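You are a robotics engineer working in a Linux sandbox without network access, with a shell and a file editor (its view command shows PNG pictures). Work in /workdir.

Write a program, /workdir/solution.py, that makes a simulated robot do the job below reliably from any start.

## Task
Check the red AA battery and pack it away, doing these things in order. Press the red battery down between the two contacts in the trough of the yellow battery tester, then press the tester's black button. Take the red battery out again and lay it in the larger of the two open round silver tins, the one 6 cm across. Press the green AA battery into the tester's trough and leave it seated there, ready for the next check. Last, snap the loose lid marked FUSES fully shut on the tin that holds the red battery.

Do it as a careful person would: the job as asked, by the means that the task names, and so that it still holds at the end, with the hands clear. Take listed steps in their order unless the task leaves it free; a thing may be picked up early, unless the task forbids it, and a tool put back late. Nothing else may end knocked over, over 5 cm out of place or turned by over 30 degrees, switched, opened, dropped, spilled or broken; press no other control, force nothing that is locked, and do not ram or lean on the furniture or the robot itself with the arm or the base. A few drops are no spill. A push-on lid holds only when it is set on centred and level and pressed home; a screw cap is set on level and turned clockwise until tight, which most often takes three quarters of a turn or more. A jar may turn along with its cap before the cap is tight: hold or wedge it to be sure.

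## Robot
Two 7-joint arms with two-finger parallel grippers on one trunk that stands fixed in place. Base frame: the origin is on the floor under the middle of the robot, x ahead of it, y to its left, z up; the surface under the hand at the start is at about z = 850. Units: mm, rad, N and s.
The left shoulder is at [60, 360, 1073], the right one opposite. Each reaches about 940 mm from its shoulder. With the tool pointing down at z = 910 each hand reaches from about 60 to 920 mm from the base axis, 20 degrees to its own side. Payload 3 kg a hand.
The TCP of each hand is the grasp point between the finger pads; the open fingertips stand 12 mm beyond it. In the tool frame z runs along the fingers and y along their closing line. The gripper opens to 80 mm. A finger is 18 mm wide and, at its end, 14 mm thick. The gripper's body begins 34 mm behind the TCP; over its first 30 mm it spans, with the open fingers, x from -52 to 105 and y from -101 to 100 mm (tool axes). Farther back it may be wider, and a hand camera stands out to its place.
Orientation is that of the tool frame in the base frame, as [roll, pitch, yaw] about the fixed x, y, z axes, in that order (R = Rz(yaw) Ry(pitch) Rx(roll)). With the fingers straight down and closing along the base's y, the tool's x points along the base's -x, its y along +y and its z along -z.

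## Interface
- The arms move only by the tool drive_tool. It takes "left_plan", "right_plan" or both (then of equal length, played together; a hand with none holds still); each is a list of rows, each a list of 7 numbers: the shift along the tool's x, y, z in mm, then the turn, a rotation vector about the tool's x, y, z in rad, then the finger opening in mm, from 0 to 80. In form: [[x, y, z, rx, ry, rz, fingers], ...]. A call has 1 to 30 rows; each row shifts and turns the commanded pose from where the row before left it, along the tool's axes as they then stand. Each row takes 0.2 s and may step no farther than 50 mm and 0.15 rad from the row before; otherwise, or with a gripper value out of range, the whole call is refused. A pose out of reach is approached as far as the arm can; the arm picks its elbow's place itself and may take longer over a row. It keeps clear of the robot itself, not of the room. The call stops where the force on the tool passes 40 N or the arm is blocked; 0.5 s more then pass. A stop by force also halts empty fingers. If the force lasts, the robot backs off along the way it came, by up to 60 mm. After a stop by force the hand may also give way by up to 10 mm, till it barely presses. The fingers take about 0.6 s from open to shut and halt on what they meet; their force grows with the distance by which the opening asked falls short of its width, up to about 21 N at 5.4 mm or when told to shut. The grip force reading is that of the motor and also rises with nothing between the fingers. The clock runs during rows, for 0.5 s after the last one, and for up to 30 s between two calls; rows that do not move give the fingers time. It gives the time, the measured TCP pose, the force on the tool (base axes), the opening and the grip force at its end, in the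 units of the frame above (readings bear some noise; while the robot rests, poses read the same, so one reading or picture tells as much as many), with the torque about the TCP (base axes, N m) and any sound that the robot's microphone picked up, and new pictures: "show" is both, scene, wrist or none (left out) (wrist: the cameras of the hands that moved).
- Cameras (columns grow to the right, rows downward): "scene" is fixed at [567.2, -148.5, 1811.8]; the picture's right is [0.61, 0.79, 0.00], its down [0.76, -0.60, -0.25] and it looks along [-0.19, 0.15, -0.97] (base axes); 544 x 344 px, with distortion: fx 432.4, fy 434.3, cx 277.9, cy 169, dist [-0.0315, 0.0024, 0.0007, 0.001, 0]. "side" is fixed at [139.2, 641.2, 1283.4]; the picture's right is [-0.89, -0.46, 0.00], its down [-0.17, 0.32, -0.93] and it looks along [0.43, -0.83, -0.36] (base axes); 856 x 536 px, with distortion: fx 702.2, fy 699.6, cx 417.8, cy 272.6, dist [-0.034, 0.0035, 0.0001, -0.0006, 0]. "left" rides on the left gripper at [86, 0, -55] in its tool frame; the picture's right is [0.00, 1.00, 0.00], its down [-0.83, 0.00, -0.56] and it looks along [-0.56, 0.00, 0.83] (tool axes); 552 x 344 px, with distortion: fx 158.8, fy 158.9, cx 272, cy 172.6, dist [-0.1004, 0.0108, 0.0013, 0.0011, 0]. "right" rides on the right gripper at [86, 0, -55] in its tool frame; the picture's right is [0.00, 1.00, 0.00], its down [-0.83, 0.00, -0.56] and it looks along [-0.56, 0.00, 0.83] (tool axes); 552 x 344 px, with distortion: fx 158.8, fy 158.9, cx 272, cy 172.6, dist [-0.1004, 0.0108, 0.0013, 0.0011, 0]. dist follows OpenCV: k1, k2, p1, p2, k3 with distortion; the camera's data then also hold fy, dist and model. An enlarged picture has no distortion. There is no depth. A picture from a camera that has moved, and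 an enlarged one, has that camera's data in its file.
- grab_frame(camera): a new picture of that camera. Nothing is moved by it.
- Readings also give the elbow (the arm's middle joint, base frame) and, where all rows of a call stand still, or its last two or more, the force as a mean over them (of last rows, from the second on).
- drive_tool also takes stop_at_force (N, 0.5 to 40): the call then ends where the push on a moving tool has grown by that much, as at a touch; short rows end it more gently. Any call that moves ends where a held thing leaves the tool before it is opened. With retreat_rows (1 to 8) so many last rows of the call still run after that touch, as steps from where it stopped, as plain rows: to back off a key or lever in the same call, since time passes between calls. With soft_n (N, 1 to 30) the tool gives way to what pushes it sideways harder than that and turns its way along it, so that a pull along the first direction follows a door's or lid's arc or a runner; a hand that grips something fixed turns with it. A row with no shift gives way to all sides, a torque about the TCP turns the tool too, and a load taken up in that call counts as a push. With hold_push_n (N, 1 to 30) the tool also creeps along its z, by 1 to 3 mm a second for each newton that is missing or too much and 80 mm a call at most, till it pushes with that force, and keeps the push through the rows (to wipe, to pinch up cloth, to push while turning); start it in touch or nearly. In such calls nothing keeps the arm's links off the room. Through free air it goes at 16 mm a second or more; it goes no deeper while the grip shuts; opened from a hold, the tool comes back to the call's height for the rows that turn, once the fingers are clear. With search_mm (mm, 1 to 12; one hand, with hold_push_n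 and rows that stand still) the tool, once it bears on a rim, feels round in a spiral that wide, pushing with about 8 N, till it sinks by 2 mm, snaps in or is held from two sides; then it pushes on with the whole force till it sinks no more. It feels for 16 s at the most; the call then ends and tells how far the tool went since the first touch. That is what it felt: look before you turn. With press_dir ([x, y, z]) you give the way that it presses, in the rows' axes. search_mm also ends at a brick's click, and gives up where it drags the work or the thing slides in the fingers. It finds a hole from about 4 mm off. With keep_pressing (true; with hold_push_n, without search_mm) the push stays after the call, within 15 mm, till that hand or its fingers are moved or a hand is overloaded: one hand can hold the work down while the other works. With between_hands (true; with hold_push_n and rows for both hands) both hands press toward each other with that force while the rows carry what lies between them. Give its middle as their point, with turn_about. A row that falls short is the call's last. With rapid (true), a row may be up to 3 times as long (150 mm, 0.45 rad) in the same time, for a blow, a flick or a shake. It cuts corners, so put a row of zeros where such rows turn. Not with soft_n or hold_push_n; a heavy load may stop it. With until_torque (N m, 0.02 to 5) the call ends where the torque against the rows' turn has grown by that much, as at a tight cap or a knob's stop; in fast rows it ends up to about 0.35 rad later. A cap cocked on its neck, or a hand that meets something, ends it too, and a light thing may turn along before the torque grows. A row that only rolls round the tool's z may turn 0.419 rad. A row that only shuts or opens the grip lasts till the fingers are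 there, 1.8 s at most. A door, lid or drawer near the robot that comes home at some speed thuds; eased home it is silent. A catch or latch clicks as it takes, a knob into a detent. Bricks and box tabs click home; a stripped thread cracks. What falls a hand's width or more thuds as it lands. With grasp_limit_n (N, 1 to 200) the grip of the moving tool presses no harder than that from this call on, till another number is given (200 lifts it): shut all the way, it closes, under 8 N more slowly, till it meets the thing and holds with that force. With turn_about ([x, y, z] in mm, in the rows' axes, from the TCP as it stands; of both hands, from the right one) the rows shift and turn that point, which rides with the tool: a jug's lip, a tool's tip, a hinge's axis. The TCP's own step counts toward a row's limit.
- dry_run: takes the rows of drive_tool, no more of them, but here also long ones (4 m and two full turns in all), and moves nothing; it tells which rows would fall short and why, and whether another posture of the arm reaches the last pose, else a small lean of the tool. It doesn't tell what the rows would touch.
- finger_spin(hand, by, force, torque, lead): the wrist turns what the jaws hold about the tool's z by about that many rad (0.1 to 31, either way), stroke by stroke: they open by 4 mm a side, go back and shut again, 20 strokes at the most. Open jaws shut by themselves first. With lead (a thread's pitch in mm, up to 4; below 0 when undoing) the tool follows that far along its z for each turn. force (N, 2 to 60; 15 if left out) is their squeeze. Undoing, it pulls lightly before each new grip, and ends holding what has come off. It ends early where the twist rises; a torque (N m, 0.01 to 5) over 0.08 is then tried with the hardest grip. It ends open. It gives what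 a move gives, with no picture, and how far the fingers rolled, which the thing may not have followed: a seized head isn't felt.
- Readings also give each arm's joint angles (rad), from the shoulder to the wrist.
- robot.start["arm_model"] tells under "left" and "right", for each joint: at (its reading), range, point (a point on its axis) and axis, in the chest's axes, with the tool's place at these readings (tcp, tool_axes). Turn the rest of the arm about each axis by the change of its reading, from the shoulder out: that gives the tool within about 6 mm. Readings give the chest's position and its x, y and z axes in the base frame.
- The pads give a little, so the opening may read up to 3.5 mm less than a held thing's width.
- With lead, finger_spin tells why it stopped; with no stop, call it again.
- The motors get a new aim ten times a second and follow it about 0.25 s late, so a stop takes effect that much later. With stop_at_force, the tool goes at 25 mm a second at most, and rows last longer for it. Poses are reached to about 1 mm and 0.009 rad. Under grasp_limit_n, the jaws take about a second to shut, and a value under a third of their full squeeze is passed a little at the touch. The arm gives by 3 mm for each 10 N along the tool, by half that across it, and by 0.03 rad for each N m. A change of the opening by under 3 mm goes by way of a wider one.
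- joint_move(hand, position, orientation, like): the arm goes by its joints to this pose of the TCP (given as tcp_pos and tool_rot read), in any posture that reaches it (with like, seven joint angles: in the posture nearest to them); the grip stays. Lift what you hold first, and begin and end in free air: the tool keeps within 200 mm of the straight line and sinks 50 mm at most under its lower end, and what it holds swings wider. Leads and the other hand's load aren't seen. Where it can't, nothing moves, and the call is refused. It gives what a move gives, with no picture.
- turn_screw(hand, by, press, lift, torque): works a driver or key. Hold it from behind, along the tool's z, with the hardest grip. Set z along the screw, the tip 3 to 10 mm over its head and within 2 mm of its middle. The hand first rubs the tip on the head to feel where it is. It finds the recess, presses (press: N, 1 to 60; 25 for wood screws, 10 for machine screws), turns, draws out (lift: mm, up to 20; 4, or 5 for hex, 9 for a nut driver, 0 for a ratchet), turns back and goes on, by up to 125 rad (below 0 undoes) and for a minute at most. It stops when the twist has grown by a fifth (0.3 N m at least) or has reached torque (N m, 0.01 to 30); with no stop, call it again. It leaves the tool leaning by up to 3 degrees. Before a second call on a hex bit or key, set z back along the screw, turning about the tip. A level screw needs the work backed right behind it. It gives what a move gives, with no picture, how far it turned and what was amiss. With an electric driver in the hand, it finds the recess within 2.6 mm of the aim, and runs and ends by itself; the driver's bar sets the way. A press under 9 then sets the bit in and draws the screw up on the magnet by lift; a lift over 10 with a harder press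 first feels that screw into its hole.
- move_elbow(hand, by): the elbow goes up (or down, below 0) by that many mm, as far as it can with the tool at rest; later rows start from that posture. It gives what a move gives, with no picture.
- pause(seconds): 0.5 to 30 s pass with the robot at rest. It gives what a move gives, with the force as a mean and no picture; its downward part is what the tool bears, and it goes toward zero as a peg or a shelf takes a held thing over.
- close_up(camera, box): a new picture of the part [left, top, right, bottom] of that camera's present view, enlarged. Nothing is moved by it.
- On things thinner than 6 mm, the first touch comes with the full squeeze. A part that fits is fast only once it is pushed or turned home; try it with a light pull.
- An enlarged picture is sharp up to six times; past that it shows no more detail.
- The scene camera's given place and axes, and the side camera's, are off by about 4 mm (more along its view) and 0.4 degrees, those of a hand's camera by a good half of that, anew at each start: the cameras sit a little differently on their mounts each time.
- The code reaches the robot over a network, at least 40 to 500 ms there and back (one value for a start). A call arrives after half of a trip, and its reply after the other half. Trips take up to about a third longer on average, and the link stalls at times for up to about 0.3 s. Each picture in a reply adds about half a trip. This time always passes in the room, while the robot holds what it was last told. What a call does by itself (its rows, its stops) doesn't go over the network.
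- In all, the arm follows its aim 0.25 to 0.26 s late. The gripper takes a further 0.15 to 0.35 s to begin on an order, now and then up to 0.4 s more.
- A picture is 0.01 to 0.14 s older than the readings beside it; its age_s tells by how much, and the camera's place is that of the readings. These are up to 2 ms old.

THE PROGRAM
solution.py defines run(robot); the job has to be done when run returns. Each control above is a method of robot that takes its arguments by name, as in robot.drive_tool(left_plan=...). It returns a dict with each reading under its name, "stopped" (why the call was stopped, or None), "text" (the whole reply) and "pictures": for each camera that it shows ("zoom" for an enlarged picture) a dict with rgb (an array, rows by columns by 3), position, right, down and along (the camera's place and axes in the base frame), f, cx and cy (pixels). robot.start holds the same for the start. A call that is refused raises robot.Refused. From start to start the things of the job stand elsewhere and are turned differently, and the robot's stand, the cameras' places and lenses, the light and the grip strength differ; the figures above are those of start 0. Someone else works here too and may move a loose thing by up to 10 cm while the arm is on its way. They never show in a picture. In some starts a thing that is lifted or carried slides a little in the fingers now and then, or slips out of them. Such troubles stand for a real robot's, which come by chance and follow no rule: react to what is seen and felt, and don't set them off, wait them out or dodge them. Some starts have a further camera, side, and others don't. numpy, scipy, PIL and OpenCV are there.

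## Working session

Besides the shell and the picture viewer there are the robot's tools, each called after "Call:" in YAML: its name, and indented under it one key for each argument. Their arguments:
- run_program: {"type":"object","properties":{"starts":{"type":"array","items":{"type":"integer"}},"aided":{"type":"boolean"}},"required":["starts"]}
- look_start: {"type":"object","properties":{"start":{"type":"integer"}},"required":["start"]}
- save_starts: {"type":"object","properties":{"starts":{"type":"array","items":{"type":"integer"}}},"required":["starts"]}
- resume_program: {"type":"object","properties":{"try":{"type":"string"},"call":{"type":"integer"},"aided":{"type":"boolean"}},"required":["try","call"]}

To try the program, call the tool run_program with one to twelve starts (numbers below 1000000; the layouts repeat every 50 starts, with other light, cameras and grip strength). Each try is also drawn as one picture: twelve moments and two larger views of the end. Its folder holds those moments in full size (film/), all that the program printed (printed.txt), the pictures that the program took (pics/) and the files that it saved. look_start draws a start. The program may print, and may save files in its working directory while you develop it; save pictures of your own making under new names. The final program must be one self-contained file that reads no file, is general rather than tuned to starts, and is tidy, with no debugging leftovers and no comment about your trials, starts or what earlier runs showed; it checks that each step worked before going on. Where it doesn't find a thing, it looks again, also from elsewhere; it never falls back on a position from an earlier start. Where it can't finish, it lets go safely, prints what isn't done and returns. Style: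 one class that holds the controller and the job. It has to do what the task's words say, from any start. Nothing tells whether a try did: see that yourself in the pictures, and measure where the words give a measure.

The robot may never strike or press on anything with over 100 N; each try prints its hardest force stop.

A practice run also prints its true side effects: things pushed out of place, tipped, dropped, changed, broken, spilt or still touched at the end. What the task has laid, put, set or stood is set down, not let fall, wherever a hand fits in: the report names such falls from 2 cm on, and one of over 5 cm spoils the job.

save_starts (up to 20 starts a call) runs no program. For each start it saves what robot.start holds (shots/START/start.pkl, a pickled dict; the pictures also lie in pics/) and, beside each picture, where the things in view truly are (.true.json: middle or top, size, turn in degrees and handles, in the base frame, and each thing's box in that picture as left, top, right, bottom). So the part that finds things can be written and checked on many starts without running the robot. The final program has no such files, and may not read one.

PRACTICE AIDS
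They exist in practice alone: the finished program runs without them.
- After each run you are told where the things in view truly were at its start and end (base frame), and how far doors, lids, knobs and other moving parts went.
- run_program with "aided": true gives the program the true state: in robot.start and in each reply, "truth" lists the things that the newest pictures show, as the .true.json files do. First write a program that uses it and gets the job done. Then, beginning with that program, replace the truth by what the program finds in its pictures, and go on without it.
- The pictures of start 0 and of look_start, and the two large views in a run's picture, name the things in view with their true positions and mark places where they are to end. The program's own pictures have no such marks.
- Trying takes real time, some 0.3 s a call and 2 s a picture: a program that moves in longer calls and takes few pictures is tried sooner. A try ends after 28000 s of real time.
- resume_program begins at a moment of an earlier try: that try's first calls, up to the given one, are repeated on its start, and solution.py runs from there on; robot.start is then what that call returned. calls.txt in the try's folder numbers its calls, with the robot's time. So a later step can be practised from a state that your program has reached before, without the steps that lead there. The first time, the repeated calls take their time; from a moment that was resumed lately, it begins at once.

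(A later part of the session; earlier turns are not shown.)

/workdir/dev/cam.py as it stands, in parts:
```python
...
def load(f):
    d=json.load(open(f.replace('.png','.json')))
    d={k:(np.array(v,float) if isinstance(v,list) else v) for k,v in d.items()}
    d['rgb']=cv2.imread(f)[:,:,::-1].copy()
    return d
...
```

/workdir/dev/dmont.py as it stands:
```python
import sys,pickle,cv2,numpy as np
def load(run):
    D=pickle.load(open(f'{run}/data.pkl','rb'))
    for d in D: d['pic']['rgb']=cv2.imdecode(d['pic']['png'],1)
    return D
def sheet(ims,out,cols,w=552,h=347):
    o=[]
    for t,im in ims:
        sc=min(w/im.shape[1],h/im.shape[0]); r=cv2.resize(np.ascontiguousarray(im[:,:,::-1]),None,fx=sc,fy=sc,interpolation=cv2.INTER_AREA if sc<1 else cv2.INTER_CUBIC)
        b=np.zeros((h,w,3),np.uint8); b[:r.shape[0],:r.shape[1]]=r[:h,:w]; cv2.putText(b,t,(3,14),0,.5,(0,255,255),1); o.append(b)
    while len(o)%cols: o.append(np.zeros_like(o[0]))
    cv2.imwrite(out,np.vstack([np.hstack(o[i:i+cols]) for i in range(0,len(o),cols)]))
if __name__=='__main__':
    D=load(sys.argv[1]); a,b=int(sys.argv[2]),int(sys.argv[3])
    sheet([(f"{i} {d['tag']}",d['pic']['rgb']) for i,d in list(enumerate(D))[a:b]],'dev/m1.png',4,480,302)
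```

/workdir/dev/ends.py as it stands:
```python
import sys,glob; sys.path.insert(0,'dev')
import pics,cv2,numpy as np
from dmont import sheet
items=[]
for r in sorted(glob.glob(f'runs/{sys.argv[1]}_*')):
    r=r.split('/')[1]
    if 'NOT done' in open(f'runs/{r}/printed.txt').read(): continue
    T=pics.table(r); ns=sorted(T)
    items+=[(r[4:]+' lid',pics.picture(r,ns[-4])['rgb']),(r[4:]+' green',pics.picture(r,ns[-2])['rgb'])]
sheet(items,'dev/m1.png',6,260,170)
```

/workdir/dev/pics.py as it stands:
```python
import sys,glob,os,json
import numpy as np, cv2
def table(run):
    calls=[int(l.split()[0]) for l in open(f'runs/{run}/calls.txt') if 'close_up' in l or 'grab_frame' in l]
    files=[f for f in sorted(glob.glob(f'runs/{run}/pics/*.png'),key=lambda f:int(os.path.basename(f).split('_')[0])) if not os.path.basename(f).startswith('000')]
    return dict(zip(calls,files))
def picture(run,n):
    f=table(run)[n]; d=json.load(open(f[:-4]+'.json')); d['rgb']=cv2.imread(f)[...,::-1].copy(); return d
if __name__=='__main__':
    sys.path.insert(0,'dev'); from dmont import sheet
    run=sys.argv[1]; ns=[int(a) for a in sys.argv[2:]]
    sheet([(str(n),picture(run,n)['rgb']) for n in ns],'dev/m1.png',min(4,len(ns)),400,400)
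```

Call:
run_program:
  starts: [300,301,302,303,304,305,306,307,308,309]

```text
start 300: the program ran to its end; ended at 468 s after 279 calls; force stops 0; side effects: none; picture: runs/040_start300/film.png
truly, at the start (base frame, mm): aa battery middle [571.0, 222.0, 857.0], turned -86.0 degrees; cell tester trough top [611.0, 120.0, 862.0], turned -90.0 degrees; cell tester test button middle [665.0, 89.0, 876.0], slid to -0.0 (shut 0.0, open 5.0); fuse tin middle [524.0, -252.0, 862.0], turned 6.0 degrees; aa battery middle [511.0, 54.0, 857.0], turned 115.0 degrees; cell tester spring contact middle [611.0, 150.0, 869.0], slid to -0.0 (shut 0.0, open 1.0); cell tester middle [644.0, 120.0, 862.0], turned -90.0 degrees; kitchen scale tare button middle [764.0, 45.0, 869.0], slid to -0.0 (shut 0.0, open 2.0); fuse tin lid middle [590.0, -160.0, 856.0], turned -90.0 degrees; aa battery middle [737.0, 400.0, 857.0], turned -82.0 degrees; kitchen scale middle [850.0, 100.0, 859.0], turned -90.0 degrees; pick-up magnet middle [740.0, -30.0, 872.0], turned -90.0 degrees; steel parts dish middle [925.0, 285.0, 871.0], turned -90.0 degrees; screw tin lid middle [880.0, 425.0, 867.0], turned -90.0 degrees; screw tin middle [880.0, 425.0, 861.0], turned -90.0 degrees
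truly, at the end (base frame, mm): aa battery middle [531.0, -253.0, 861.0], turned -92.0 degrees; cell tester trough top [613.0, 119.0, 862.0], turned -91.0 degrees; cell tester test button middle [666.0, 87.0, 876.0], slid to -0.0 (shut 0.0, open 5.0); fuse tin middle [532.0, -252.0, 862.0], turned 5.0 degrees; aa battery middle [615.0, 119.0, 869.0], turned 89.0 degrees; fuse tin lid middle [532.0, -252.0, 870.0], turned -56.0 degrees; paint brush middle [580.0, 800.0, 788.0], turned -86.0 degrees; aa battery middle [737.0, 400.0, 857.0], turned -82.0 degrees
truly, parts that move: cell tester test button slides from 0 (shut) to 5 (open) mm: -0 at the start, -0 to 5 on the way, -0 at the end; cell tester spring contact slides from 0 (shut) to 1 (open) mm: -0 at the start, -0 to 0.2 on the way, -0 at the end; kitchen scale tare button slides from 0 (shut) to 2 (open) mm: -0 at the start, -0 to -0 on the way, -0 at the end; cell tester plunger contact slides from 0 (shut) to 7 (open) mm: 0 at the start, 0 to 5.2 on the way, 0 at the end; blue binder clip jaw turns from 0 (shut) to 38 (open) degrees: -0 at the start, -0 to -0 on the way, -0 at the end
Done: seat the red battery in the tester and press the button
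Done: lay the red battery in the large tin
Setback: green: it has been moved
Setback: green: the fingers don't fit round it
Setback: green: the fingers don't fit round it
Setback: green: the fingers don't fit round it
Setback: green: the fingers don't fit round it
Setback: green: the fingers don't fit round it
Setback: green: put down to be taken afresh
Done: seat the green battery in the tester
Done: snap the lid shut on the tin
Done: confirm that the green battery is still seated

start 301: the program ran to its end; ended at 250 s after 160 calls; force stops 0; side effects: none; picture: runs/040_start301/film.png
truly, at the start (base frame, mm): aa battery middle [621.0, 229.0, 857.0], turned 133.0 degrees; cell tester trough top [611.0, 70.0, 862.0], turned -90.0 degrees; cell tester test button middle [665.0, 39.0, 876.0], slid to -0.0 (shut 0.0, open 5.0); fuse tin middle [587.0, -325.0, 862.0], turned 63.0 degrees; aa battery middle [574.0, -14.0, 857.0], turned -151.0 degrees; cell tester spring contact middle [611.0, 100.0, 869.0], slid to -0.0 (shut 0.0, open 1.0); fuse tin lid middle [590.0, -210.0, 856.0], turned -90.0 degrees; cell tester middle [644.0, 70.0, 862.0], turned -90.0 degrees; silver disc tin middle [837.0, -428.0, 871.0], turned -90.0 degrees; kitchen scale tare button middle [764.0, -5.0, 869.0], slid to -0.0 (shut 0.0, open 2.0); pick-up magnet middle [740.0, -80.0, 872.0], turned -90.0 degrees; glass bowl middle [799.0, -634.0, 890.0], turned -90.0 degrees; aa battery middle [737.0, 350.0, 857.0], turned -82.0 degrees; kitchen scale middle [850.0, 50.0, 859.0], turned -90.0 degrees; plywood base board middle [918.0, -495.0, 856.0], turned -85.0 degrees; small binder clip jaw middle [819.0, -648.0, 879.0], turned to -0.0 degrees (shut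 0.0, open 38.0)
truly, at the end (base frame, mm): aa battery middle [593.0, -326.0, 861.0], turned 90.0 degrees; cell tester trough top [613.0, 71.0, 862.0], turned -91.0 degrees; cell tester test button middle [666.0, 39.0, 876.0], slid to -0.0 (shut 0.0, open 5.0); fuse tin middle [596.0, -326.0, 862.0], turned 64.0 degrees; aa battery middle [615.0, 70.0, 869.0], turned -91.0 degrees; fuse tin lid middle [596.0, -326.0, 871.0], turned -102.0 degrees; paint brush middle [580.0, 750.0, 788.0], turned -86.0 degrees
truly, parts that move: cell tester test button slides from 0 (shut) to 5 (open) mm: -0 at the start, -0 to 5 on the way, -0 at the end; cell tester spring contact slides from 0 (shut) to 1 (open) mm: -0 at the start, -0 to 0.2 on the way, -0 at the end; kitchen scale tare button slides from 0 (shut) to 2 (open) mm: -0 at the start, -0 to -0 on the way, -0 at the end; small binder clip jaw turns from 0 (shut) to 38 (open) degrees: -0 at the start, -0 to -0 on the way, -0 at the end; cell tester plunger contact slides from 0 (shut) to 7 (open) mm: 0 at the start, 0 to 5.2 on the way, 0 at the end; blue binder clip jaw turns from 0 (shut) to 38 (open) degrees: -0 at the start, -0 to -0 on the way, -0 at the end; blue binder clip lever turns from 0 (shut) to 160 (open) degrees: -0 at the start, -0 to -0 on the way, -0 at the end
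Done: seat the red battery in the tester and press the button
Done: lay the red battery in the large tin
Done: seat the green battery in the tester
Done: snap the lid shut on the tin
Done: confirm that the green battery is still seated

start 302: the program ran to its end; ended at 231 s after 164 calls; force stops 0; side effects: none; picture: runs/040_start302/film.png
truly, at the start (base frame, mm): aa battery middle [623.0, 246.0, 857.0], turned 123.0 degrees; cell tester trough top [661.0, 20.0, 862.0], turned -90.0 degrees; cell tester test button middle [715.0, -11.0, 876.0], slid to -0.0 (shut 0.0, open 5.0); fuse tin middle [529.0, -196.0, 862.0], turned -115.0 degrees; aa battery middle [582.0, -45.0, 857.0], turned 101.0 degrees; fuse tin lid middle [640.0, -260.0, 856.0], turned -90.0 degrees; cell tester middle [694.0, 20.0, 862.0], turned -90.0 degrees; aa battery middle [787.0, 300.0, 857.0], turned -82.0 degrees; kitchen scale tare button middle [814.0, -55.0, 869.0], slid to -0.0 (shut 0.0, open 2.0)
truly, at the end (base frame, mm): aa battery middle [533.0, -192.0, 861.0], turned 91.0 degrees; cell tester trough top [663.0, 20.0, 862.0], turned -90.0 degrees; cell tester test button middle [716.0, -11.0, 876.0], slid to -0.0 (shut 0.0, open 5.0); fuse tin middle [535.0, -192.0, 862.0], turned -114.0 degrees; aa battery middle [664.0, 19.0, 869.0], turned 89.0 degrees; paint brush middle [630.0, 700.0, 788.0], turned -86.0 degrees
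truly, parts that move: cell tester test button slides from 0 (shut) to 5 (open) mm: -0 at the start, -0 to 5 on the way, -0 at the end; kitchen scale tare button slides from 0 (shut) to 2 (open) mm: -0 at the start, -0 to -0 on the way, -0 at the end; cell tester spring contact slides from 0 (shut) to 1 (open) mm: -0 at the start, -0 to 0.2 on the way, -0 at the end; cell tester plunger contact slides from 0 (shut) to 7 (open) mm: 0 at the start, 0 to 5.2 on the way, 0 at the end; top right parts cabinet drawer slides from 0 (shut) to 125 (open) mm: 0 at the start, 0 to 0 on the way, 0 at the end; middle right parts cabinet drawer slides from 0 (shut) to 125 (open) mm: 0 at the start, 0 to 0 on the way, 0 at the end
Done: seat the red battery in the tester and press the button
Done: lay the red battery in the large tin
Done: seat the green battery in the tester
Done: snap the lid shut on the tin
Done: confirm that the green battery is still seated

start 303: the program ran to its end; ended at 259 s after 170 calls; force stops 0; side effects: none; picture: runs/040_start303/film.png
truly, at the start (base frame, mm): aa battery middle [640.0, 200.0, 857.0], turned -90.0 degrees; cell tester trough top [661.0, 70.0, 862.0], turned -90.0 degrees; cell tester test button middle [715.0, 39.0, 876.0], slid to -0.0 (shut 0.0, open 5.0); fuse tin middle [715.0, -72.0, 862.0], turned -125.0 degrees; aa battery middle [593.0, -28.0, 857.0], turned 30.0 degrees; fuse tin lid middle [640.0, -210.0, 856.0], turned -90.0 degrees; cell tester plunger contact middle [661.0, 38.0, 869.0], slid to 0.0 (shut 0.0, open 7.0); cell tester middle [694.0, 70.0, 862.0], turned -90.0 degrees; pick-up magnet middle [790.0, -80.0, 872.0], turned -90.0 degrees; aa battery middle [787.0, 350.0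, 857.0], turned -82.0 degrees
truly, at the end (base frame, mm): aa battery middle [718.0, -68.0, 861.0], turned -91.0 degrees; cell tester trough top [663.0, 71.0, 862.0], turned -90.0 degrees; cell tester test button middle [716.0, 40.0, 876.0], slid to -0.0 (shut 0.0, open 5.0); fuse tin middle [719.0, -68.0, 862.0], turned -125.0 degrees; aa battery middle [664.0, 70.0, 869.0], turned 90.0 degrees; paint brush middle [630.0, 750.0, 788.0], turned -86.0 degrees
truly, parts that move: cell tester test button slides from 0 (shut) to 5 (open) mm: -0 at the start, -0 to 5 on the way, -0 at the end; cell tester plunger contact slides from 0 (shut) to 7 (open) mm: 0 at the start, 0 to 5.2 on the way, 0 at the end; cell tester spring contact slides from 0 (shut) to 1 (open) mm: -0 at the start, -0 to 0.2 on the way, -0 at the end; kitchen scale tare button slides from 0 (shut) to 2 (open) mm: -0 at the start, -0 to -0 on the way, -0 at the end
Done: seat the red battery in the tester and press the button
Done: lay the red battery in the large tin
Done: seat the green battery in the tester
Done: snap the lid shut on the tin
Done: confirm that the green battery is still seated

start 304: the program ran to its end; ended at 246 s after 153 calls; force stops 0; side effects: none; picture: runs/040_start304/film.png
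truly, at the start (base frame, mm): aa battery middle [573.0, 173.0, 857.0], turned 6.0 degrees; cell tester trough top [561.0, 70.0, 862.0], turned -90.0 degrees; cell tester test button middle [615.0, 39.0, 876.0], slid to -0.0 (shut 0.0, open 5.0); fuse tin middle [607.0, -39.0, 862.0], turned -39.0 degrees; aa battery middle [514.0, -14.0, 857.0], turned -178.0 degrees; fuse tin lid middle [540.0, -210.0, 856.0], turned -90.0 degrees; aa battery middle [687.0, 350.0, 857.0], turned -82.0 degrees; cell tester middle [594.0, 70.0, 862.0], turned -90.0 degrees; cell tester plunger contact middle [561.0, 38.0, 869.0], slid to 0.0 (shut 0.0, open 7.0); pick-up magnet middle [690.0, -80.0, 872.0], turned -90.0 degrees; screw tin lid middle [830.0, 375.0, 867.0], turned -90.0 degrees; screw tin middle [830.0, 375.0, 861.0], turned -90.0 degrees; steel parts dish middle [875.0, 235.0, 871.0], turned -90.0 degrees; kitchen scale tare button middle [714.0, -5.0, 869.0], slid to -0.0 (shut 0.0, open 2.0); kitchen scale middle [800.0, 50.0, 859.0], turned -90.0 degrees
truly, at the end (base frame, mm): aa battery middle [613.0, -42.0, 861.0], turned -90.0 degrees; cell tester trough top [562.0, 69.0, 862.0], turned -90.0 degrees; cell tester test button middle [615.0, 38.0, 876.0], slid to -0.0 (shut 0.0, open 5.0); fuse tin middle [613.0, -43.0, 862.0], turned -39.0 degrees; aa battery middle [562.0, 70.0, 869.0], turned 89.0 degrees; paint brush middle [530.0, 750.0, 788.0], turned -86.0 degrees; glass bowl middle [749.0, -634.0, 890.0], turned -90.0 degrees; aa battery middle [687.0, 350.0, 857.0], turned -82.0 degrees
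truly, parts that move: cell tester test button slides from 0 (shut) to 5 (open) mm: -0 at the start, -0 to 5 on the way, -0 at the end; cell tester plunger contact slides from 0 (shut) to 7 (open) mm: 0 at the start, 0 to 5.2 on the way, 0 at the end; kitchen scale tare button slides from 0 (shut) to 2 (open) mm: -0 at the start, -0 to -0 on the way, -0 at the end; cell tester spring contact slides from 0 (shut) to 1 (open) mm: -0 at the start, -0 to 0.2 on the way, -0 at the end; large binder clip jaw turns from 0 (shut) to 38 (open) degrees: -0 at the start, -0 to -0 on the way, -0 at the end; blue binder clip jaw turns from 0 (shut) to 38 (open) degrees: -0 at the start, -0 to -0 on the way, -0 at the end; blue binder clip lever turns from 0 (shut) to 160 (open) degrees: -0 at the start, -0 to -0 on the way, -0 at the end
Done: seat the red battery in the tester and press the button
Done: lay the red battery in the large tin
Done: seat the green battery in the tester
Done: snap the lid shut on the tin
Done: confirm that the green battery is still seated

start 305: the program ran to its end; ended at 244 s after 165 calls; force stops 0; side effects: none; picture: runs/040_start305/film.png
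truly, at the start (base frame, mm): aa battery middle [581.0, 130.0, 857.0], turned 122.0 degrees; cell tester trough top [611.0, 20.0, 862.0], turned -90.0 degrees; cell tester test button middle [665.0, -11.0, 876.0], slid to -0.0 (shut 0.0, open 5.0); fuse tin middle [498.0, -340.0, 862.0], turned -58.0 degrees; aa battery middle [555.0, -70.0, 857.0], turned 28.0 degrees; cell tester spring contact middle [611.0, 50.0, 869.0], slid to -0.0 (shut 0.0, open 1.0); cell tester middle [644.0, 20.0, 862.0], turned -90.0 degrees; fuse tin lid middle [590.0, -260.0, 856.0], turned -90.0 degrees; kitchen scale tare button middle [764.0, -55.0, 869.0], slid to -0.0 (shut 0.0, open 2.0); aa battery middle [737.0, 300.0, 857.0], turned -82.0 degrees; pick-up magnet middle [740.0, -130.0, 872.0], turned -90.0 degrees; kitchen scale middle [850.0, 0.0, 859.0], turned -90.0 degrees
truly, at the end (base frame, mm): aa battery middle [503.0, -341.0, 861.0], turned 89.0 degrees; cell tester trough top [612.0, 20.0, 862.0], turned -90.0 degrees; cell tester test button middle [666.0, -11.0, 876.0], slid to -0.0 (shut 0.0, open 5.0); fuse tin middle [505.0, -341.0, 862.0], turned -59.0 degrees; aa battery middle [614.0, 22.0, 869.0], turned 90.0 degrees; fuse tin lid middle [505.0, -341.0, 871.0], turned -98.0 degrees; paint brush middle [580.0, 700.0, 788.0], turned -86.0 degrees
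truly, parts that move: cell tester test button slides from 0 (shut) to 5 (open) mm: -0 at the start, -0 to 5 on the way, -0 at the end; cell tester spring contact slides from 0 (shut) to 1 (open) mm: -0 at the start, -0 to 0.2 on the way, -0 at the end; kitchen scale tare button slides from 0 (shut) to 2 (open) mm: -0 at the start, -0 to -0 on the way, -0 at the end; cell tester plunger contact slides from 0 (shut) to 7 (open) mm: 0 at the start, 0 to 5.2 on the way, 0 at the end
Done: seat the red battery in the tester and press the button
Done: lay the red battery in the large tin
Done: seat the green battery in the tester
Done: snap the lid shut on the tin
Done: confirm that the green battery is still seated

start 306: the program ran to its end; ended at 221 s after 162 calls; force stops 0; side effects: none; picture: runs/040_start306/film.png
truly, at the start (base frame, mm): aa battery middle [600.0, 109.0, 857.0], turned 87.0 degrees; cell tester trough top [611.0, 20.0, 862.0], turned -90.0 degrees; cell tester test button middle [665.0, -11.0, 876.0], slid to -0.0 (shut 0.0, open 5.0); fuse tin middle [566.0, -168.0, 862.0], turned 90.0 degrees; aa battery middle [562.0, -79.0, 857.0], turned -74.0 degrees; fuse tin lid middle [590.0, -260.0, 856.0], turned -90.0 degrees; aa battery middle [737.0, 300.0, 857.0], turned -82.0 degrees; cell tester middle [644.0, 20.0, 862.0], turned -90.0 degrees; cell tester plunger contact middle [611.0, -12.0, 869.0], slid to 0.0 (shut 0.0, open 7.0); screw tin lid middle [880.0, 325.0, 867.0], turned -90.0 degrees; kitchen scale tare button middle [764.0, -55.0, 869.0], slid to -0.0 (shut 0.0, open 2.0); screw tin middle [880.0, 325.0, 861.0], turned -90.0 degrees; steel parts dish middle [925.0, 185.0, 871.0], turned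 -90.0 degrees; kitchen scale middle [850.0, 0.0, 859.0], turned -90.0 degrees; pick-up magnet middle [740.0, -130.0, 872.0], turned -90.0 degrees
truly, at the end (base frame, mm): aa battery middle [575.0, -164.0, 861.0], turned 89.0 degrees; cell tester trough top [613.0, 19.0, 862.0], turned -90.0 degrees; cell tester test button middle [667.0, -12.0, 876.0], slid to -0.0 (shut 0.0, open 5.0); fuse tin middle [571.0, -164.0, 862.0], turned 89.0 degrees; aa battery middle [614.0, 19.0, 869.0], turned -89.0 degrees; paint brush middle [580.0, 700.0, 788.0], turned -86.0 degrees
truly, parts that move: cell tester test button slides from 0 (shut) to 5 (open) mm: -0 at the start, -0 to 5 on the way, -0 at the end; cell tester plunger contact slides from 0 (shut) to 7 (open) mm: 0 at the start, 0 to 5.2 on the way, 0 at the end; kitchen scale tare button slides from 0 (shut) to 2 (open) mm: -0 at the start, -0 to -0 on the way, -0 at the end; cell tester spring contact slides from 0 (shut) to 1 (open) mm: -0 at the start, -0 to 0.2 on the way, -0 at the end; blue binder clip jaw turns from 0 (shut) to 38 (open) degrees: -0 at the start, -0 to -0 on the way, -0 at the end
Done: seat the red battery in the tester and press the button
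Done: lay the red battery in the large tin
Done: seat the green battery in the tester
Done: snap the lid shut on the tin
Done: confirm that the green battery is still seated

start 307: the program ran to its end; ended at 235 s after 162 calls; force stops 0; side effects: none; picture: runs/040_start307/film.png
truly, at the start (base frame, mm): aa battery middle [576.0, 274.0, 857.0], turned 4.0 degrees; cell tester trough top [611.0, 120.0, 862.0], turned -90.0 degrees; cell tester test button middle [665.0, 89.0, 876.0], slid to -0.0 (shut 0.0, open 5.0); fuse tin middle [484.0, -96.0, 862.0], turned -1.0 degrees; aa battery middle [516.0, 25.0, 857.0], turned -180.0 degrees; cell tester plunger contact middle [611.0, 88.0, 869.0], slid to 0.0 (shut 0.0, open 7.0); cell tester middle [644.0, 120.0, 862.0], turned -90.0 degrees; fuse tin lid middle [590.0, -160.0, 856.0], turned -90.0 degrees; kitchen scale tare button middle [764.0, 45.0, 869.0], slid to -0.0 (shut 0.0, open 2.0); pick-up magnet middle [740.0, -30.0, 872.0], turned -90.0 degrees; aa battery middle [737.0, 400.0, 857.0], turned -82.0 degrees; kitchen scale middle [850.0, 100.0, 859.0], turned -90.0 degrees; silver disc tin middle [837.0, -378.0, 871.0], turned -90.0 degrees
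truly, at the end (base frame, mm): aa battery middle [491.0, -102.0, 861.0], turned -92.0 degrees; cell tester trough top [612.0, 120.0, 862.0], turned -90.0 degrees; cell tester test button middle [666.0, 89.0, 876.0], slid to -0.0 (shut 0.0, open 5.0); fuse tin middle [491.0, -102.0, 862.0], turned -2.0 degrees; aa battery middle [613.0, 121.0, 869.0], turned 90.0 degrees; paint brush middle [580.0, 800.0, 788.0], turned -86.0 degrees; aa battery middle [737.0, 400.0, 857.0], turned -82.0 degrees
truly, parts that move: cell tester test button slides from 0 (shut) to 5 (open) mm: -0 at the start, -0 to 5 on the way, -0 at the end; cell tester plunger contact slides from 0 (shut) to 7 (open) mm: 0 at the start, 0 to 5.2 on the way, 0 at the end; kitchen scale tare button slides from 0 (shut) to 2 (open) mm: -0 at the start, -0 to -0 on the way, -0 at the end; cell tester spring contact slides from 0 (shut) to 1 (open) mm: -0 at the start, -0 to 0.2 on the way, -0 at the end; top right parts cabinet drawer slides from 0 (shut) to 125 (open) mm: 0 at the start, 0 to 0 on the way, 0 at the end; middle right parts cabinet drawer slides from 0 (shut) to 125 (open) mm: 0 at the start, 0 to 0 on the way, 0 at the end; small binder clip jaw turns from 0 (shut) to 38 (open) degrees: -0 at the start, -0 to -0 on the way, -0 at the end
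Setback: red: it has been moved
Done: seat the red battery in the tester and press the button
Done: lay the red battery in the large tin
Done: seat the green battery in the tester
Done: snap the lid shut on the tin
Done: confirm that the green battery is still seated

start 308: the program ran to its end; ended at 262 s after 167 calls; force stops 0; side effects: none; picture: runs/040_start308/film.png
truly, at the start (base frame, mm): aa battery middle [643.0, 368.0, 857.0], turned -56.0 degrees; cell tester trough top [661.0, 120.0, 862.0], turned -90.0 degrees; cell tester test button middle [715.0, 89.0, 876.0], slid to -0.0 (shut 0.0, open 5.0); fuse tin middle [739.0, -198.0, 862.0], turned 134.0 degrees; aa battery middle [588.0, 34.0, 857.0], turned 141.0 degrees; cell tester plunger contact middle [661.0, 88.0, 869.0], slid to 0.0 (shut 0.0, open 7.0); fuse tin lid middle [640.0, -160.0, 856.0], turned -90.0 degrees; cell tester middle [694.0, 120.0, 862.0], turned -90.0 degrees; aa battery middle [787.0, 400.0, 857.0], turned -82.0 degrees; kitchen scale tare button middle [814.0, 45.0, 869.0], slid to -0.0 (shut 0.0, open 2.0); pick-up magnet middle [790.0, -30.0, 872.0], turned -90.0 degrees
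truly, at the end (base frame, mm): aa battery middle [743.0, -195.0, 861.0], turned -91.0 degrees; cell tester trough top [663.0, 120.0, 862.0], turned -90.0 degrees; cell tester test button middle [716.0, 89.0, 876.0], slid to -0.0 (shut 0.0, open 5.0); fuse tin middle [745.0, -196.0, 862.0], turned 134.0 degrees; aa battery middle [665.0, 122.0, 869.0], turned 90.0 degrees
truly, parts that move: cell tester test button slides from 0 (shut) to 5 (open) mm: -0 at the start, -0 to 5 on the way, -0 at the end; cell tester plunger contact slides from 0 (shut) to 7 (open) mm: 0 at the start, 0 to 5.2 on the way, 0 at the end; kitchen scale tare button slides from 0 (shut) to 2 (open) mm: -0 at the start, -0 to -0 on the way, -0 at the end; cell tester spring contact slides from 0 (shut) to 1 (open) mm: -0 at the start, -0 to 0.2 on the way, -0 at the end; top right parts cabinet drawer slides from 0 (shut) to 125 (open) mm: 0 at the start, 0 to 0 on the way, 0 at the end; middle right parts cabinet drawer slides from 0 (shut) to 125 (open) mm: 0 at the start, 0 to 0 on the way, 0 at the end; bottom right parts cabinet drawer slides from 0 (shut) to 125 (open) mm: 0 at the start, 0 to 0 on the way, 0 at the end; blue binder clip lever turns from 0 (shut) to 160 (open) degrees: -0 at the start, -0 to -0 on the way, -0 at the end
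Done: seat the red battery in the tester and press the button
Done: lay the red battery in the large tin
Done: seat the green battery in the tester
Done: snap the lid shut on the tin
Done: confirm that the green battery is still seated

start 309: the program ran to its end; ended at 235 s after 164 calls; force stops 0; side effects: none; picture: runs/040_start309/film.png
truly, at the start (base frame, mm): aa battery middle [584.0, 194.0, 857.0], turned -164.0 degrees; cell tester trough top [611.0, 20.0, 862.0], turned -90.0 degrees; cell tester test button middle [665.0, -11.0, 876.0], slid to -0.0 (shut 0.0, open 5.0); fuse tin middle [697.0, -308.0, 862.0], turned -36.0 degrees; aa battery middle [558.0, -61.0, 857.0], turned 65.0 degrees; fuse tin lid middle [590.0, -260.0, 856.0], turned -90.0 degrees; cell tester middle [644.0, 20.0, 862.0], turned -90.0 degrees
truly, at the end (base frame, mm): aa battery middle [703.0, -310.0, 861.0], turned 89.0 degrees; cell tester trough top [612.0, 20.0, 862.0], turned -90.0 degrees; cell tester test button middle [666.0, -11.0, 876.0], slid to -0.0 (shut 0.0, open 5.0); fuse tin middle [704.0, -309.0, 862.0], turned -37.0 degrees; aa battery middle [613.0, 21.0, 869.0], turned 90.0 degrees; paint brush middle [580.0, 700.0, 788.0], turned -86.0 degrees
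truly, parts that move: cell tester test button slides from 0 (shut) to 5 (open) mm: -0 at the start, -0 to 5 on the way, -0 at the end; cell tester plunger contact slides from 0 (shut) to 7 (open) mm: 0 at the start, 0 to 5.2 on the way, 0 at the end; cell tester spring contact slides from 0 (shut) to 1 (open) mm: -0 at the start, -0 to 0.2 on the way, -0 at the end; kitchen scale tare button slides from 0 (shut) to 2 (open) mm: -0 at the start, -0 to -0 on the way, -0 at the end; blue binder clip jaw turns from 0 (shut) to 38 (open) degrees: -0 at the start, -0 to -0 on the way, -0 at the end; blue binder clip lever turns from 0 (shut) to 160 (open) degrees: -0 at the start, -0 to -0 on the way, -0 at the end; blue binder clip lever turns from 0 (shut) to 160 (open) degrees: -0 at the start, -0 to -0 on the way, -0 at the end
Done: seat the red battery in the tester and press the button
Done: lay the red battery in the large tin
Done: seat the green battery in the tester
Done: snap the lid shut on the tin
Done: confirm that the green battery is still seated
```

```bash
cd /workdir && python3 dev/ends.py 040 && cp dev/m1.png dev/m2.png && sed -n 88,235p runs/040_start300/calls.txt | awk '{printf "%s:%s:%s  ", $1,$2,substr($4,1,1)} END {print ""}'
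```

```text
88:140.3:c  89:142.9:d  90:143.2:c  91:144.0:c  92:146.6:d  93:146.9:c  94:149.3:d  95:149.7:c  96:152.0:d  97:152.4:c  98:153.8:d  99:154.1:g  100:155.0:c  101:158.1:d  102:158.4:c  103:160.8:d  104:161.2:c  105:163.9:d  106:164.2:c  107:168.2:d  108:169.8:d  109:173.4:d  110:175.5:d  111:176.9:d  112:179.1:d  113:179.4:c  114:181.9:d  115:182.2:c  116:184.9:d  117:185.2:c  118:189.3:d  119:190.9:d  120:194.5:d  121:196.6:d  122:198.0:d  123:200.2:d  124:200.6:c  125:202.9:d  126:203.3:c  127:206.0:d  128:206.4:c  129:210.4:d  130:212.1:d  131:215.7:d  132:217.8:d  133:219.2:d  134:219.5:g  135:220.5:c  136:221.4:g  137:222.2:c  138:224.9:d  139:225.2:c  140:228.5:d  141:228.8:c  142:231.4:d  143:231.8:c  144:234.8:d  145:235.1:c  146:239.6:d  147:239.9:c  148:242.3:d  149:242.6:c  150:245.3:d  151:245.6:c  152:249.7:d  153:251.4:d  154:251.7:g  155:252.6:c  156:253.3:c  157:253.9:c  158:254.4:c  159:255.0:c  160:257.2:d  161:257.5:g  162:258.3:c  163:259.1:c  164:259.6:c  165:260.3:c  166:260.9:c  167:265.2:d  168:265.5:g  169:266.3:c  170:266.9:c  171:267.8:c  172:274.3:d  173:276.3:d  174:277.8:d  175:280.0:d  176:280.3:c  177:282.7:d  178:283.0:c  179:285.7:d  180:286.1:c  181:290.1:d  182:291.8:d  183:295.4:d  184:297.4:d  185:299.0:d  186:301.2:d  187:301.6:c  188:303.9:d  189:304.2:c  190:307.0:d  191:307.4:c  192:311.3:d  193:313.0:d  194:316.6:d  195:320.9:d  196:322.8:d  197:324.9:d  198:327.4:d  199:328.9:d  200:330.5:d  201:331.5:d  202:333.1:d  203:333.5:c  204:335.8:d  205:336.1:c  206:336.8:c  207:339.9:d  208:340.2:c  209:345.5:d  210:347.0:d  211:348.6:d  212:348.9:c  213:350.4:d  214:350.7:c  215:352.2:d  216:354.4:d  217:355.6:d  218:357.1:d  219:358.7:d  220:360.5:d  221:360.8:c  222:361.4:c  223:363.1:d  224:365.6:d  225:368.2:d  226:369.6:d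  227:370.9:d  228:371.2:g  229:372.0:c  230:374.0:c  231:375.7:c  232:376.9:c  233:378.9:c  234:381.7:d  235:382.0:g  
```

View /workdir/dev/m2.png

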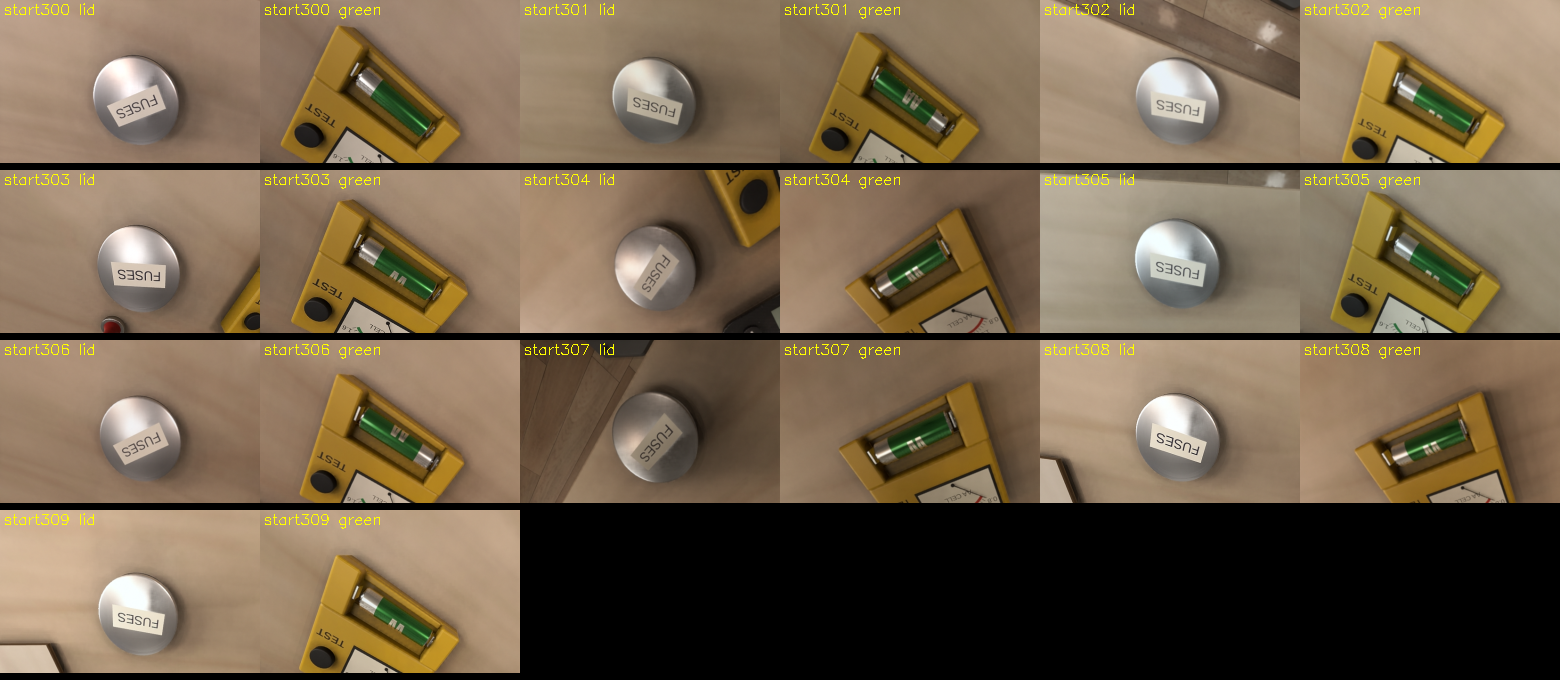

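View /workdir/runs/040_start300/film.png

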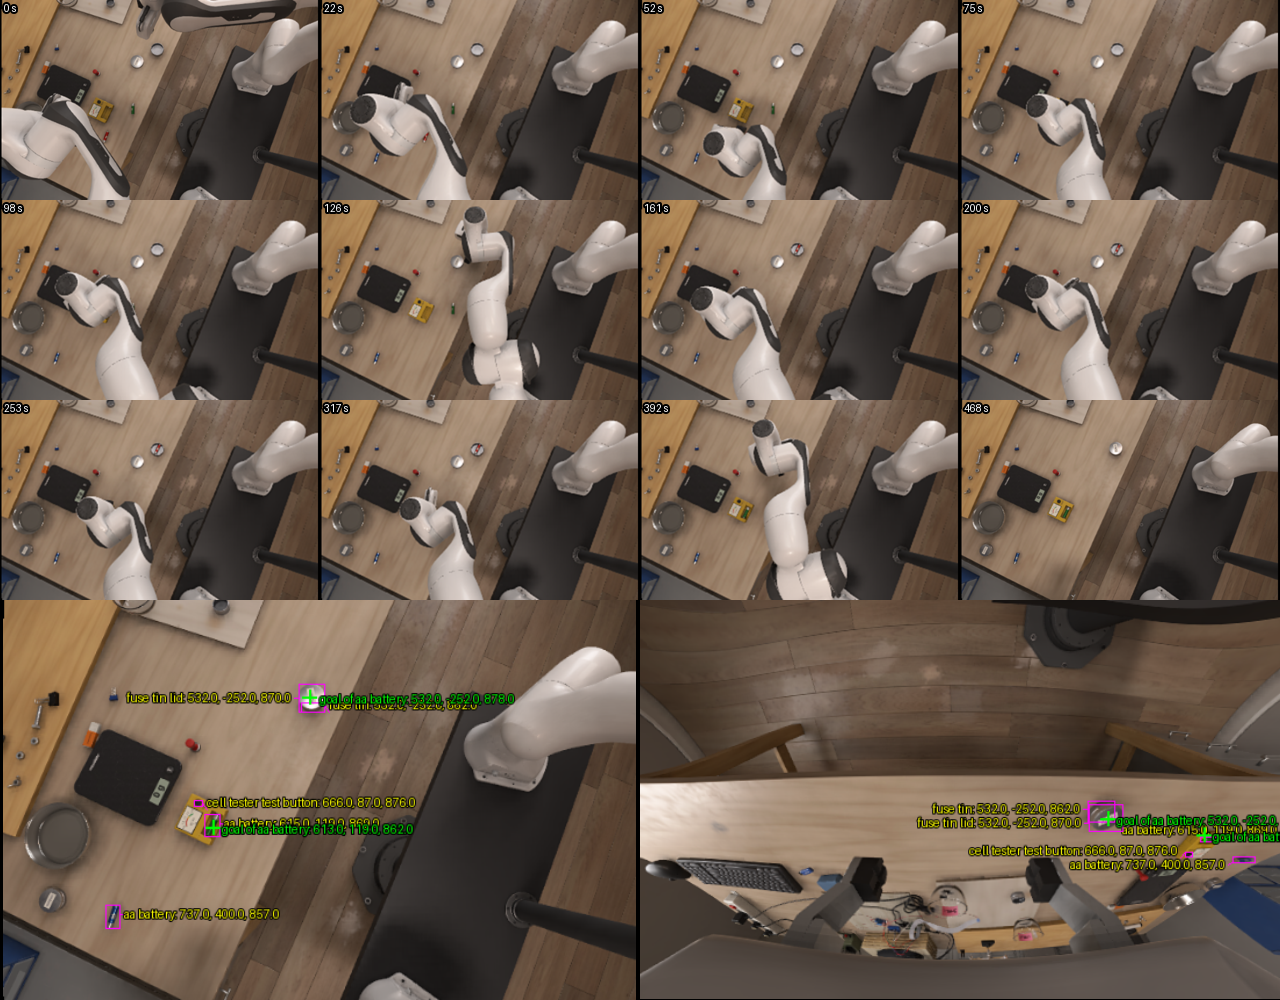

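```bash
cd /workdir && python3 dev/pics.py 040_start300 95 97 104 106 115 117 128 151 180 191 203 205
```

```text
(no output)
```

View /workdir/dev/m1.png

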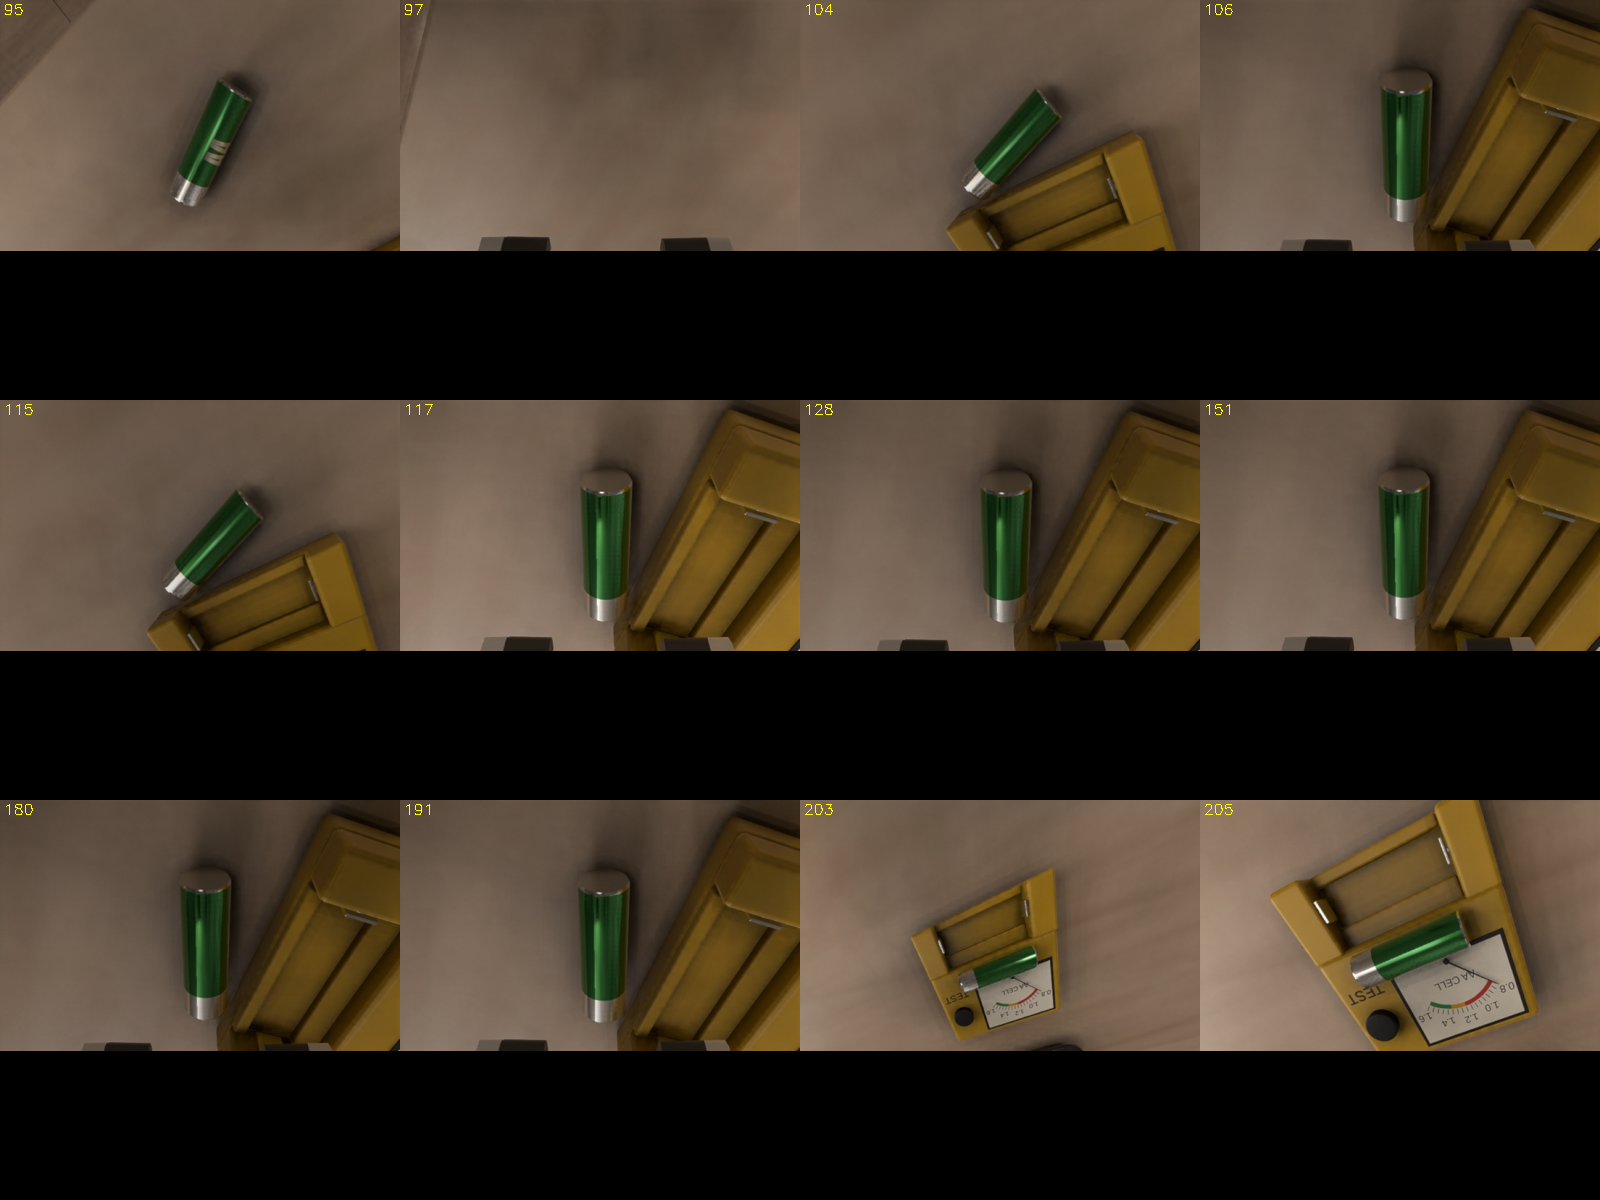

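```bash
cd /workdir && cat dev/faults.py dev/faults2.py dev/faults3.py; python3 - <<'E'
import json,glob
f=sorted(glob.glob('/workdir/shots/*/pics/*scene*.true.json'))[0]
print(f)
seen=set()
for f in sorted(glob.glob('/workdir/shots/0/pics/*.true.json'))+sorted(glob.glob('/workdir/shots/1/pics/*.true.json')):
    d=json.load(open(f))
    for t in (d if isinstance(d,list) else d.get('things',d)):
        if t['name'] not in seen and any(k in t['name'] for k in ('tester','fuse','magnet','scale','battery')):
            seen.add(t['name']); print(f.split('/')[3],{k:v for k,v in t.items() if k!='box'})
E
```

```text
class Faulty(Logged):
    """Drops each carried thing once near its goal."""
    def __init__(self, robot):
        super().__init__(robot)
        self.rng = np.random.default_rng(int(robot.start["pictures"]["scene"]["rgb"].sum()) + SEED)
        self.dropped = set()

    def approach(self, name, stance, opening=None):
        out = super().approach(name, stance, opening)
        key = self.held and (self.held["name"], name)
        if key and key not in self.dropped and key in DROPS:
            self.dropped.add(key)
            r, a = self.rng.uniform(*DROPS[key]), self.rng.uniform(0, 2 * np.pi)
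            p, yaw, lean = self.aim[self.hand]
            goal = self.on_tester(SEAT) if name == "tester" else out[:3]
            p = np.r_[goal[:2], p[2]] + r * heading(a)
            self.move((p, yaw + self.rng.uniform(-.5, .5), lean * self.rng.uniform()))
            self.log("#### DROP", key, "offset", r * heading(a))
            held, self.held = self.held, None
            self.fingers(held["width"] + 4)
            self.held = held
            self.fingers(0)
        return out


def run(robot):
    job = Faulty(robot)
    try:
        job.run()
    finally:
        import pickle
        pickle.dump(job.data, open("data.pkl", "wb"))


class Faulty(Logged):
    """Drops carried things at random points of their real path."""
    def __init__(self, robot):
        super().__init__(robot)
        self.rng = np.random.default_rng(int(robot.start["pictures"]["scene"]["rgb"].sum()) + SEED)
        self.dropped = set()
        self.stage = 0

    def move(self, *way, step=20, opening=None):
        key = self.held and (self.held["name"], self.chain().split(">")[0])
        if key and key not in self.dropped and "let_go" not in key[1] and self.rng.uniform() < CHANCE:
            stances = [self.aim[self.hand]] + list(way)
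            lengths = np.r_[0, np.cumsum([np.linalg.norm(b[0] - a[0]) + 1e-3 for a, b in zip(stances, stances[1:])])]
            if lengths[-1] > 8:
                self.dropped.add(key)
                s = lengths[-1] * self.rng.uniform(*PART)
                k = int(np.searchsorted(lengths, s))
                u = (s - lengths[k - 1]) / (lengths[k] - lengths[k - 1])
                at = tuple(a + u * (b - a) for a, b in zip(stances[k - 1], stances[k]))
                super().move(*stances[1:k], at, step=step)
                self.log("#### DROP", key, self.chain(), "at", at[0], "goal", way[-1][0])
                held, self.held = self.held, None
                self.fingers(held["width"] + 4)
                self.held = held
                self.fingers(0)
        super().move(*way, step=step, opening=opening)


def run(robot):
    job = Faulty(robot)
    try:
        job.run()
    finally:
        import pickle
        pickle.dump(job.data, open("data.pkl", "wb"))


class Faulty(Logged):
    """Pretends that goals have been moved, by spoiling what is remembered of them."""
    def __init__(self, robot):
        super().__init__(robot)
        self.rng = np.random.default_rng(int(robot.start["pictures"]["scene"]["rgb"].sum()))
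        self.dropped = set()

    def approach(self, name, stance, opening=None):
        key = name, self.held and self.held["name"]
        if key not in self.dropped and name in self.known:
            self.dropped.add(key)
            for _ in range(100):
                off = self.rng.uniform(25, 100) * heading(self.rng.uniform(0, 6.28))
                if apart(self.known[name][:3] + off, self.shoulder()) < REACH - 20 and off[0] < 30:
                    self.known[name] = self.known[name] + np.r_[off, 0, 0, 0, 0]
                    self.log("#### MOVED", key, off)
                    break
        return super().approach(name, stance, opening)


def run(robot):
    job = Faulty(robot)
    try:
        job.run()
    finally:
        import pickle
        pickle.dump(job.data, open("data.pkl", "wb"))
/workdir/shots/0/pics/000_scene.true.json
0 {'name': 'aa battery', 'centre': [571.0, 222.0, 857.0], 'size': [50.0, 14.0, 15.0], 'yaw': -86.0, 'tilt': 0, 'foot_top_z': [850.0, 864.0]}
0 {'name': 'cell tester trough', 'top': [611.0, 120.0, 862.0], 'size': [56.0, 16.0], 'yaw': -90.0}
0 {'name': 'cell tester test button', 'centre': [665.0, 89.0, 876.0], 'handles': [[665.0, 89.0, 879.0]], 'moves': 'slides', 'axis': [0.0, 0.0, -1.0], 'now': -0.0, 'shut_open': [0.0, 5.0]}
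0 {'name': 'fuse tin', 'centre': [524.0, -252.0, 862.0], 'size': [62.0, 62.0, 24.0], 'yaw': 6.0, 'tilt': 0, 'foot_top_z': [850.0, 874.0]}
0 {'name': 'cell tester spring contact', 'centre': [611.0, 150.0, 869.0], 'moves': 'slides', 'axis': [0.0, 1.0, 0.0], 'now': -0.0, 'shut_open': [0.0, 1.0]}
0 {'name': 'cell tester', 'centre': [644.0, 120.0, 862.0], 'size': [90.0, 92.0, 24.0], 'yaw': -90.0, 'tilt': 0, 'foot_top_z': [850.0, 874.0]}
0 {'name': 'cell tester plunger contact', 'centre': [611.0, 88.0, 869.0], 'moves': 'slides', 'axis': [0.0, 1.0, 0.0], 'now': 0.0, 'shut_open': [0.0, 7.0]}
0 {'name': 'fuse tin lid', 'centre': [590.0, -160.0, 856.0], 'size': [63.0, 63.0, 11.0], 'yaw': -90.0, 'tilt': 0, 'foot_top_z': [850.0, 861.0]}
0 {'name': 'kitchen scale tare button', 'centre': [764.0, 45.0, 869.0], 'handles': [[764.0, 45.0, 871.0]], 'moves': 'slides', 'axis': [0.0, 0.0, -1.0], 'now': -0.0, 'shut_open': [0.0, 2.0]}
0 {'name': 'pick-up magnet', 'centre': [740.0, -30.0, 872.0], 'size': [25.0, 25.0, 45.0], 'yaw': -90.0, 'tilt': 0, 'foot_top_z': [850.0, 895.0]}
0 {'name': 'kitchen scale', 'centre': [850.0, 100.0, 859.0], 'size': [170.0, 220.0, 18.0], 'yaw': -90.0, 'tilt': 0, 'foot_top_z': [850.0, 868.0]}
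```

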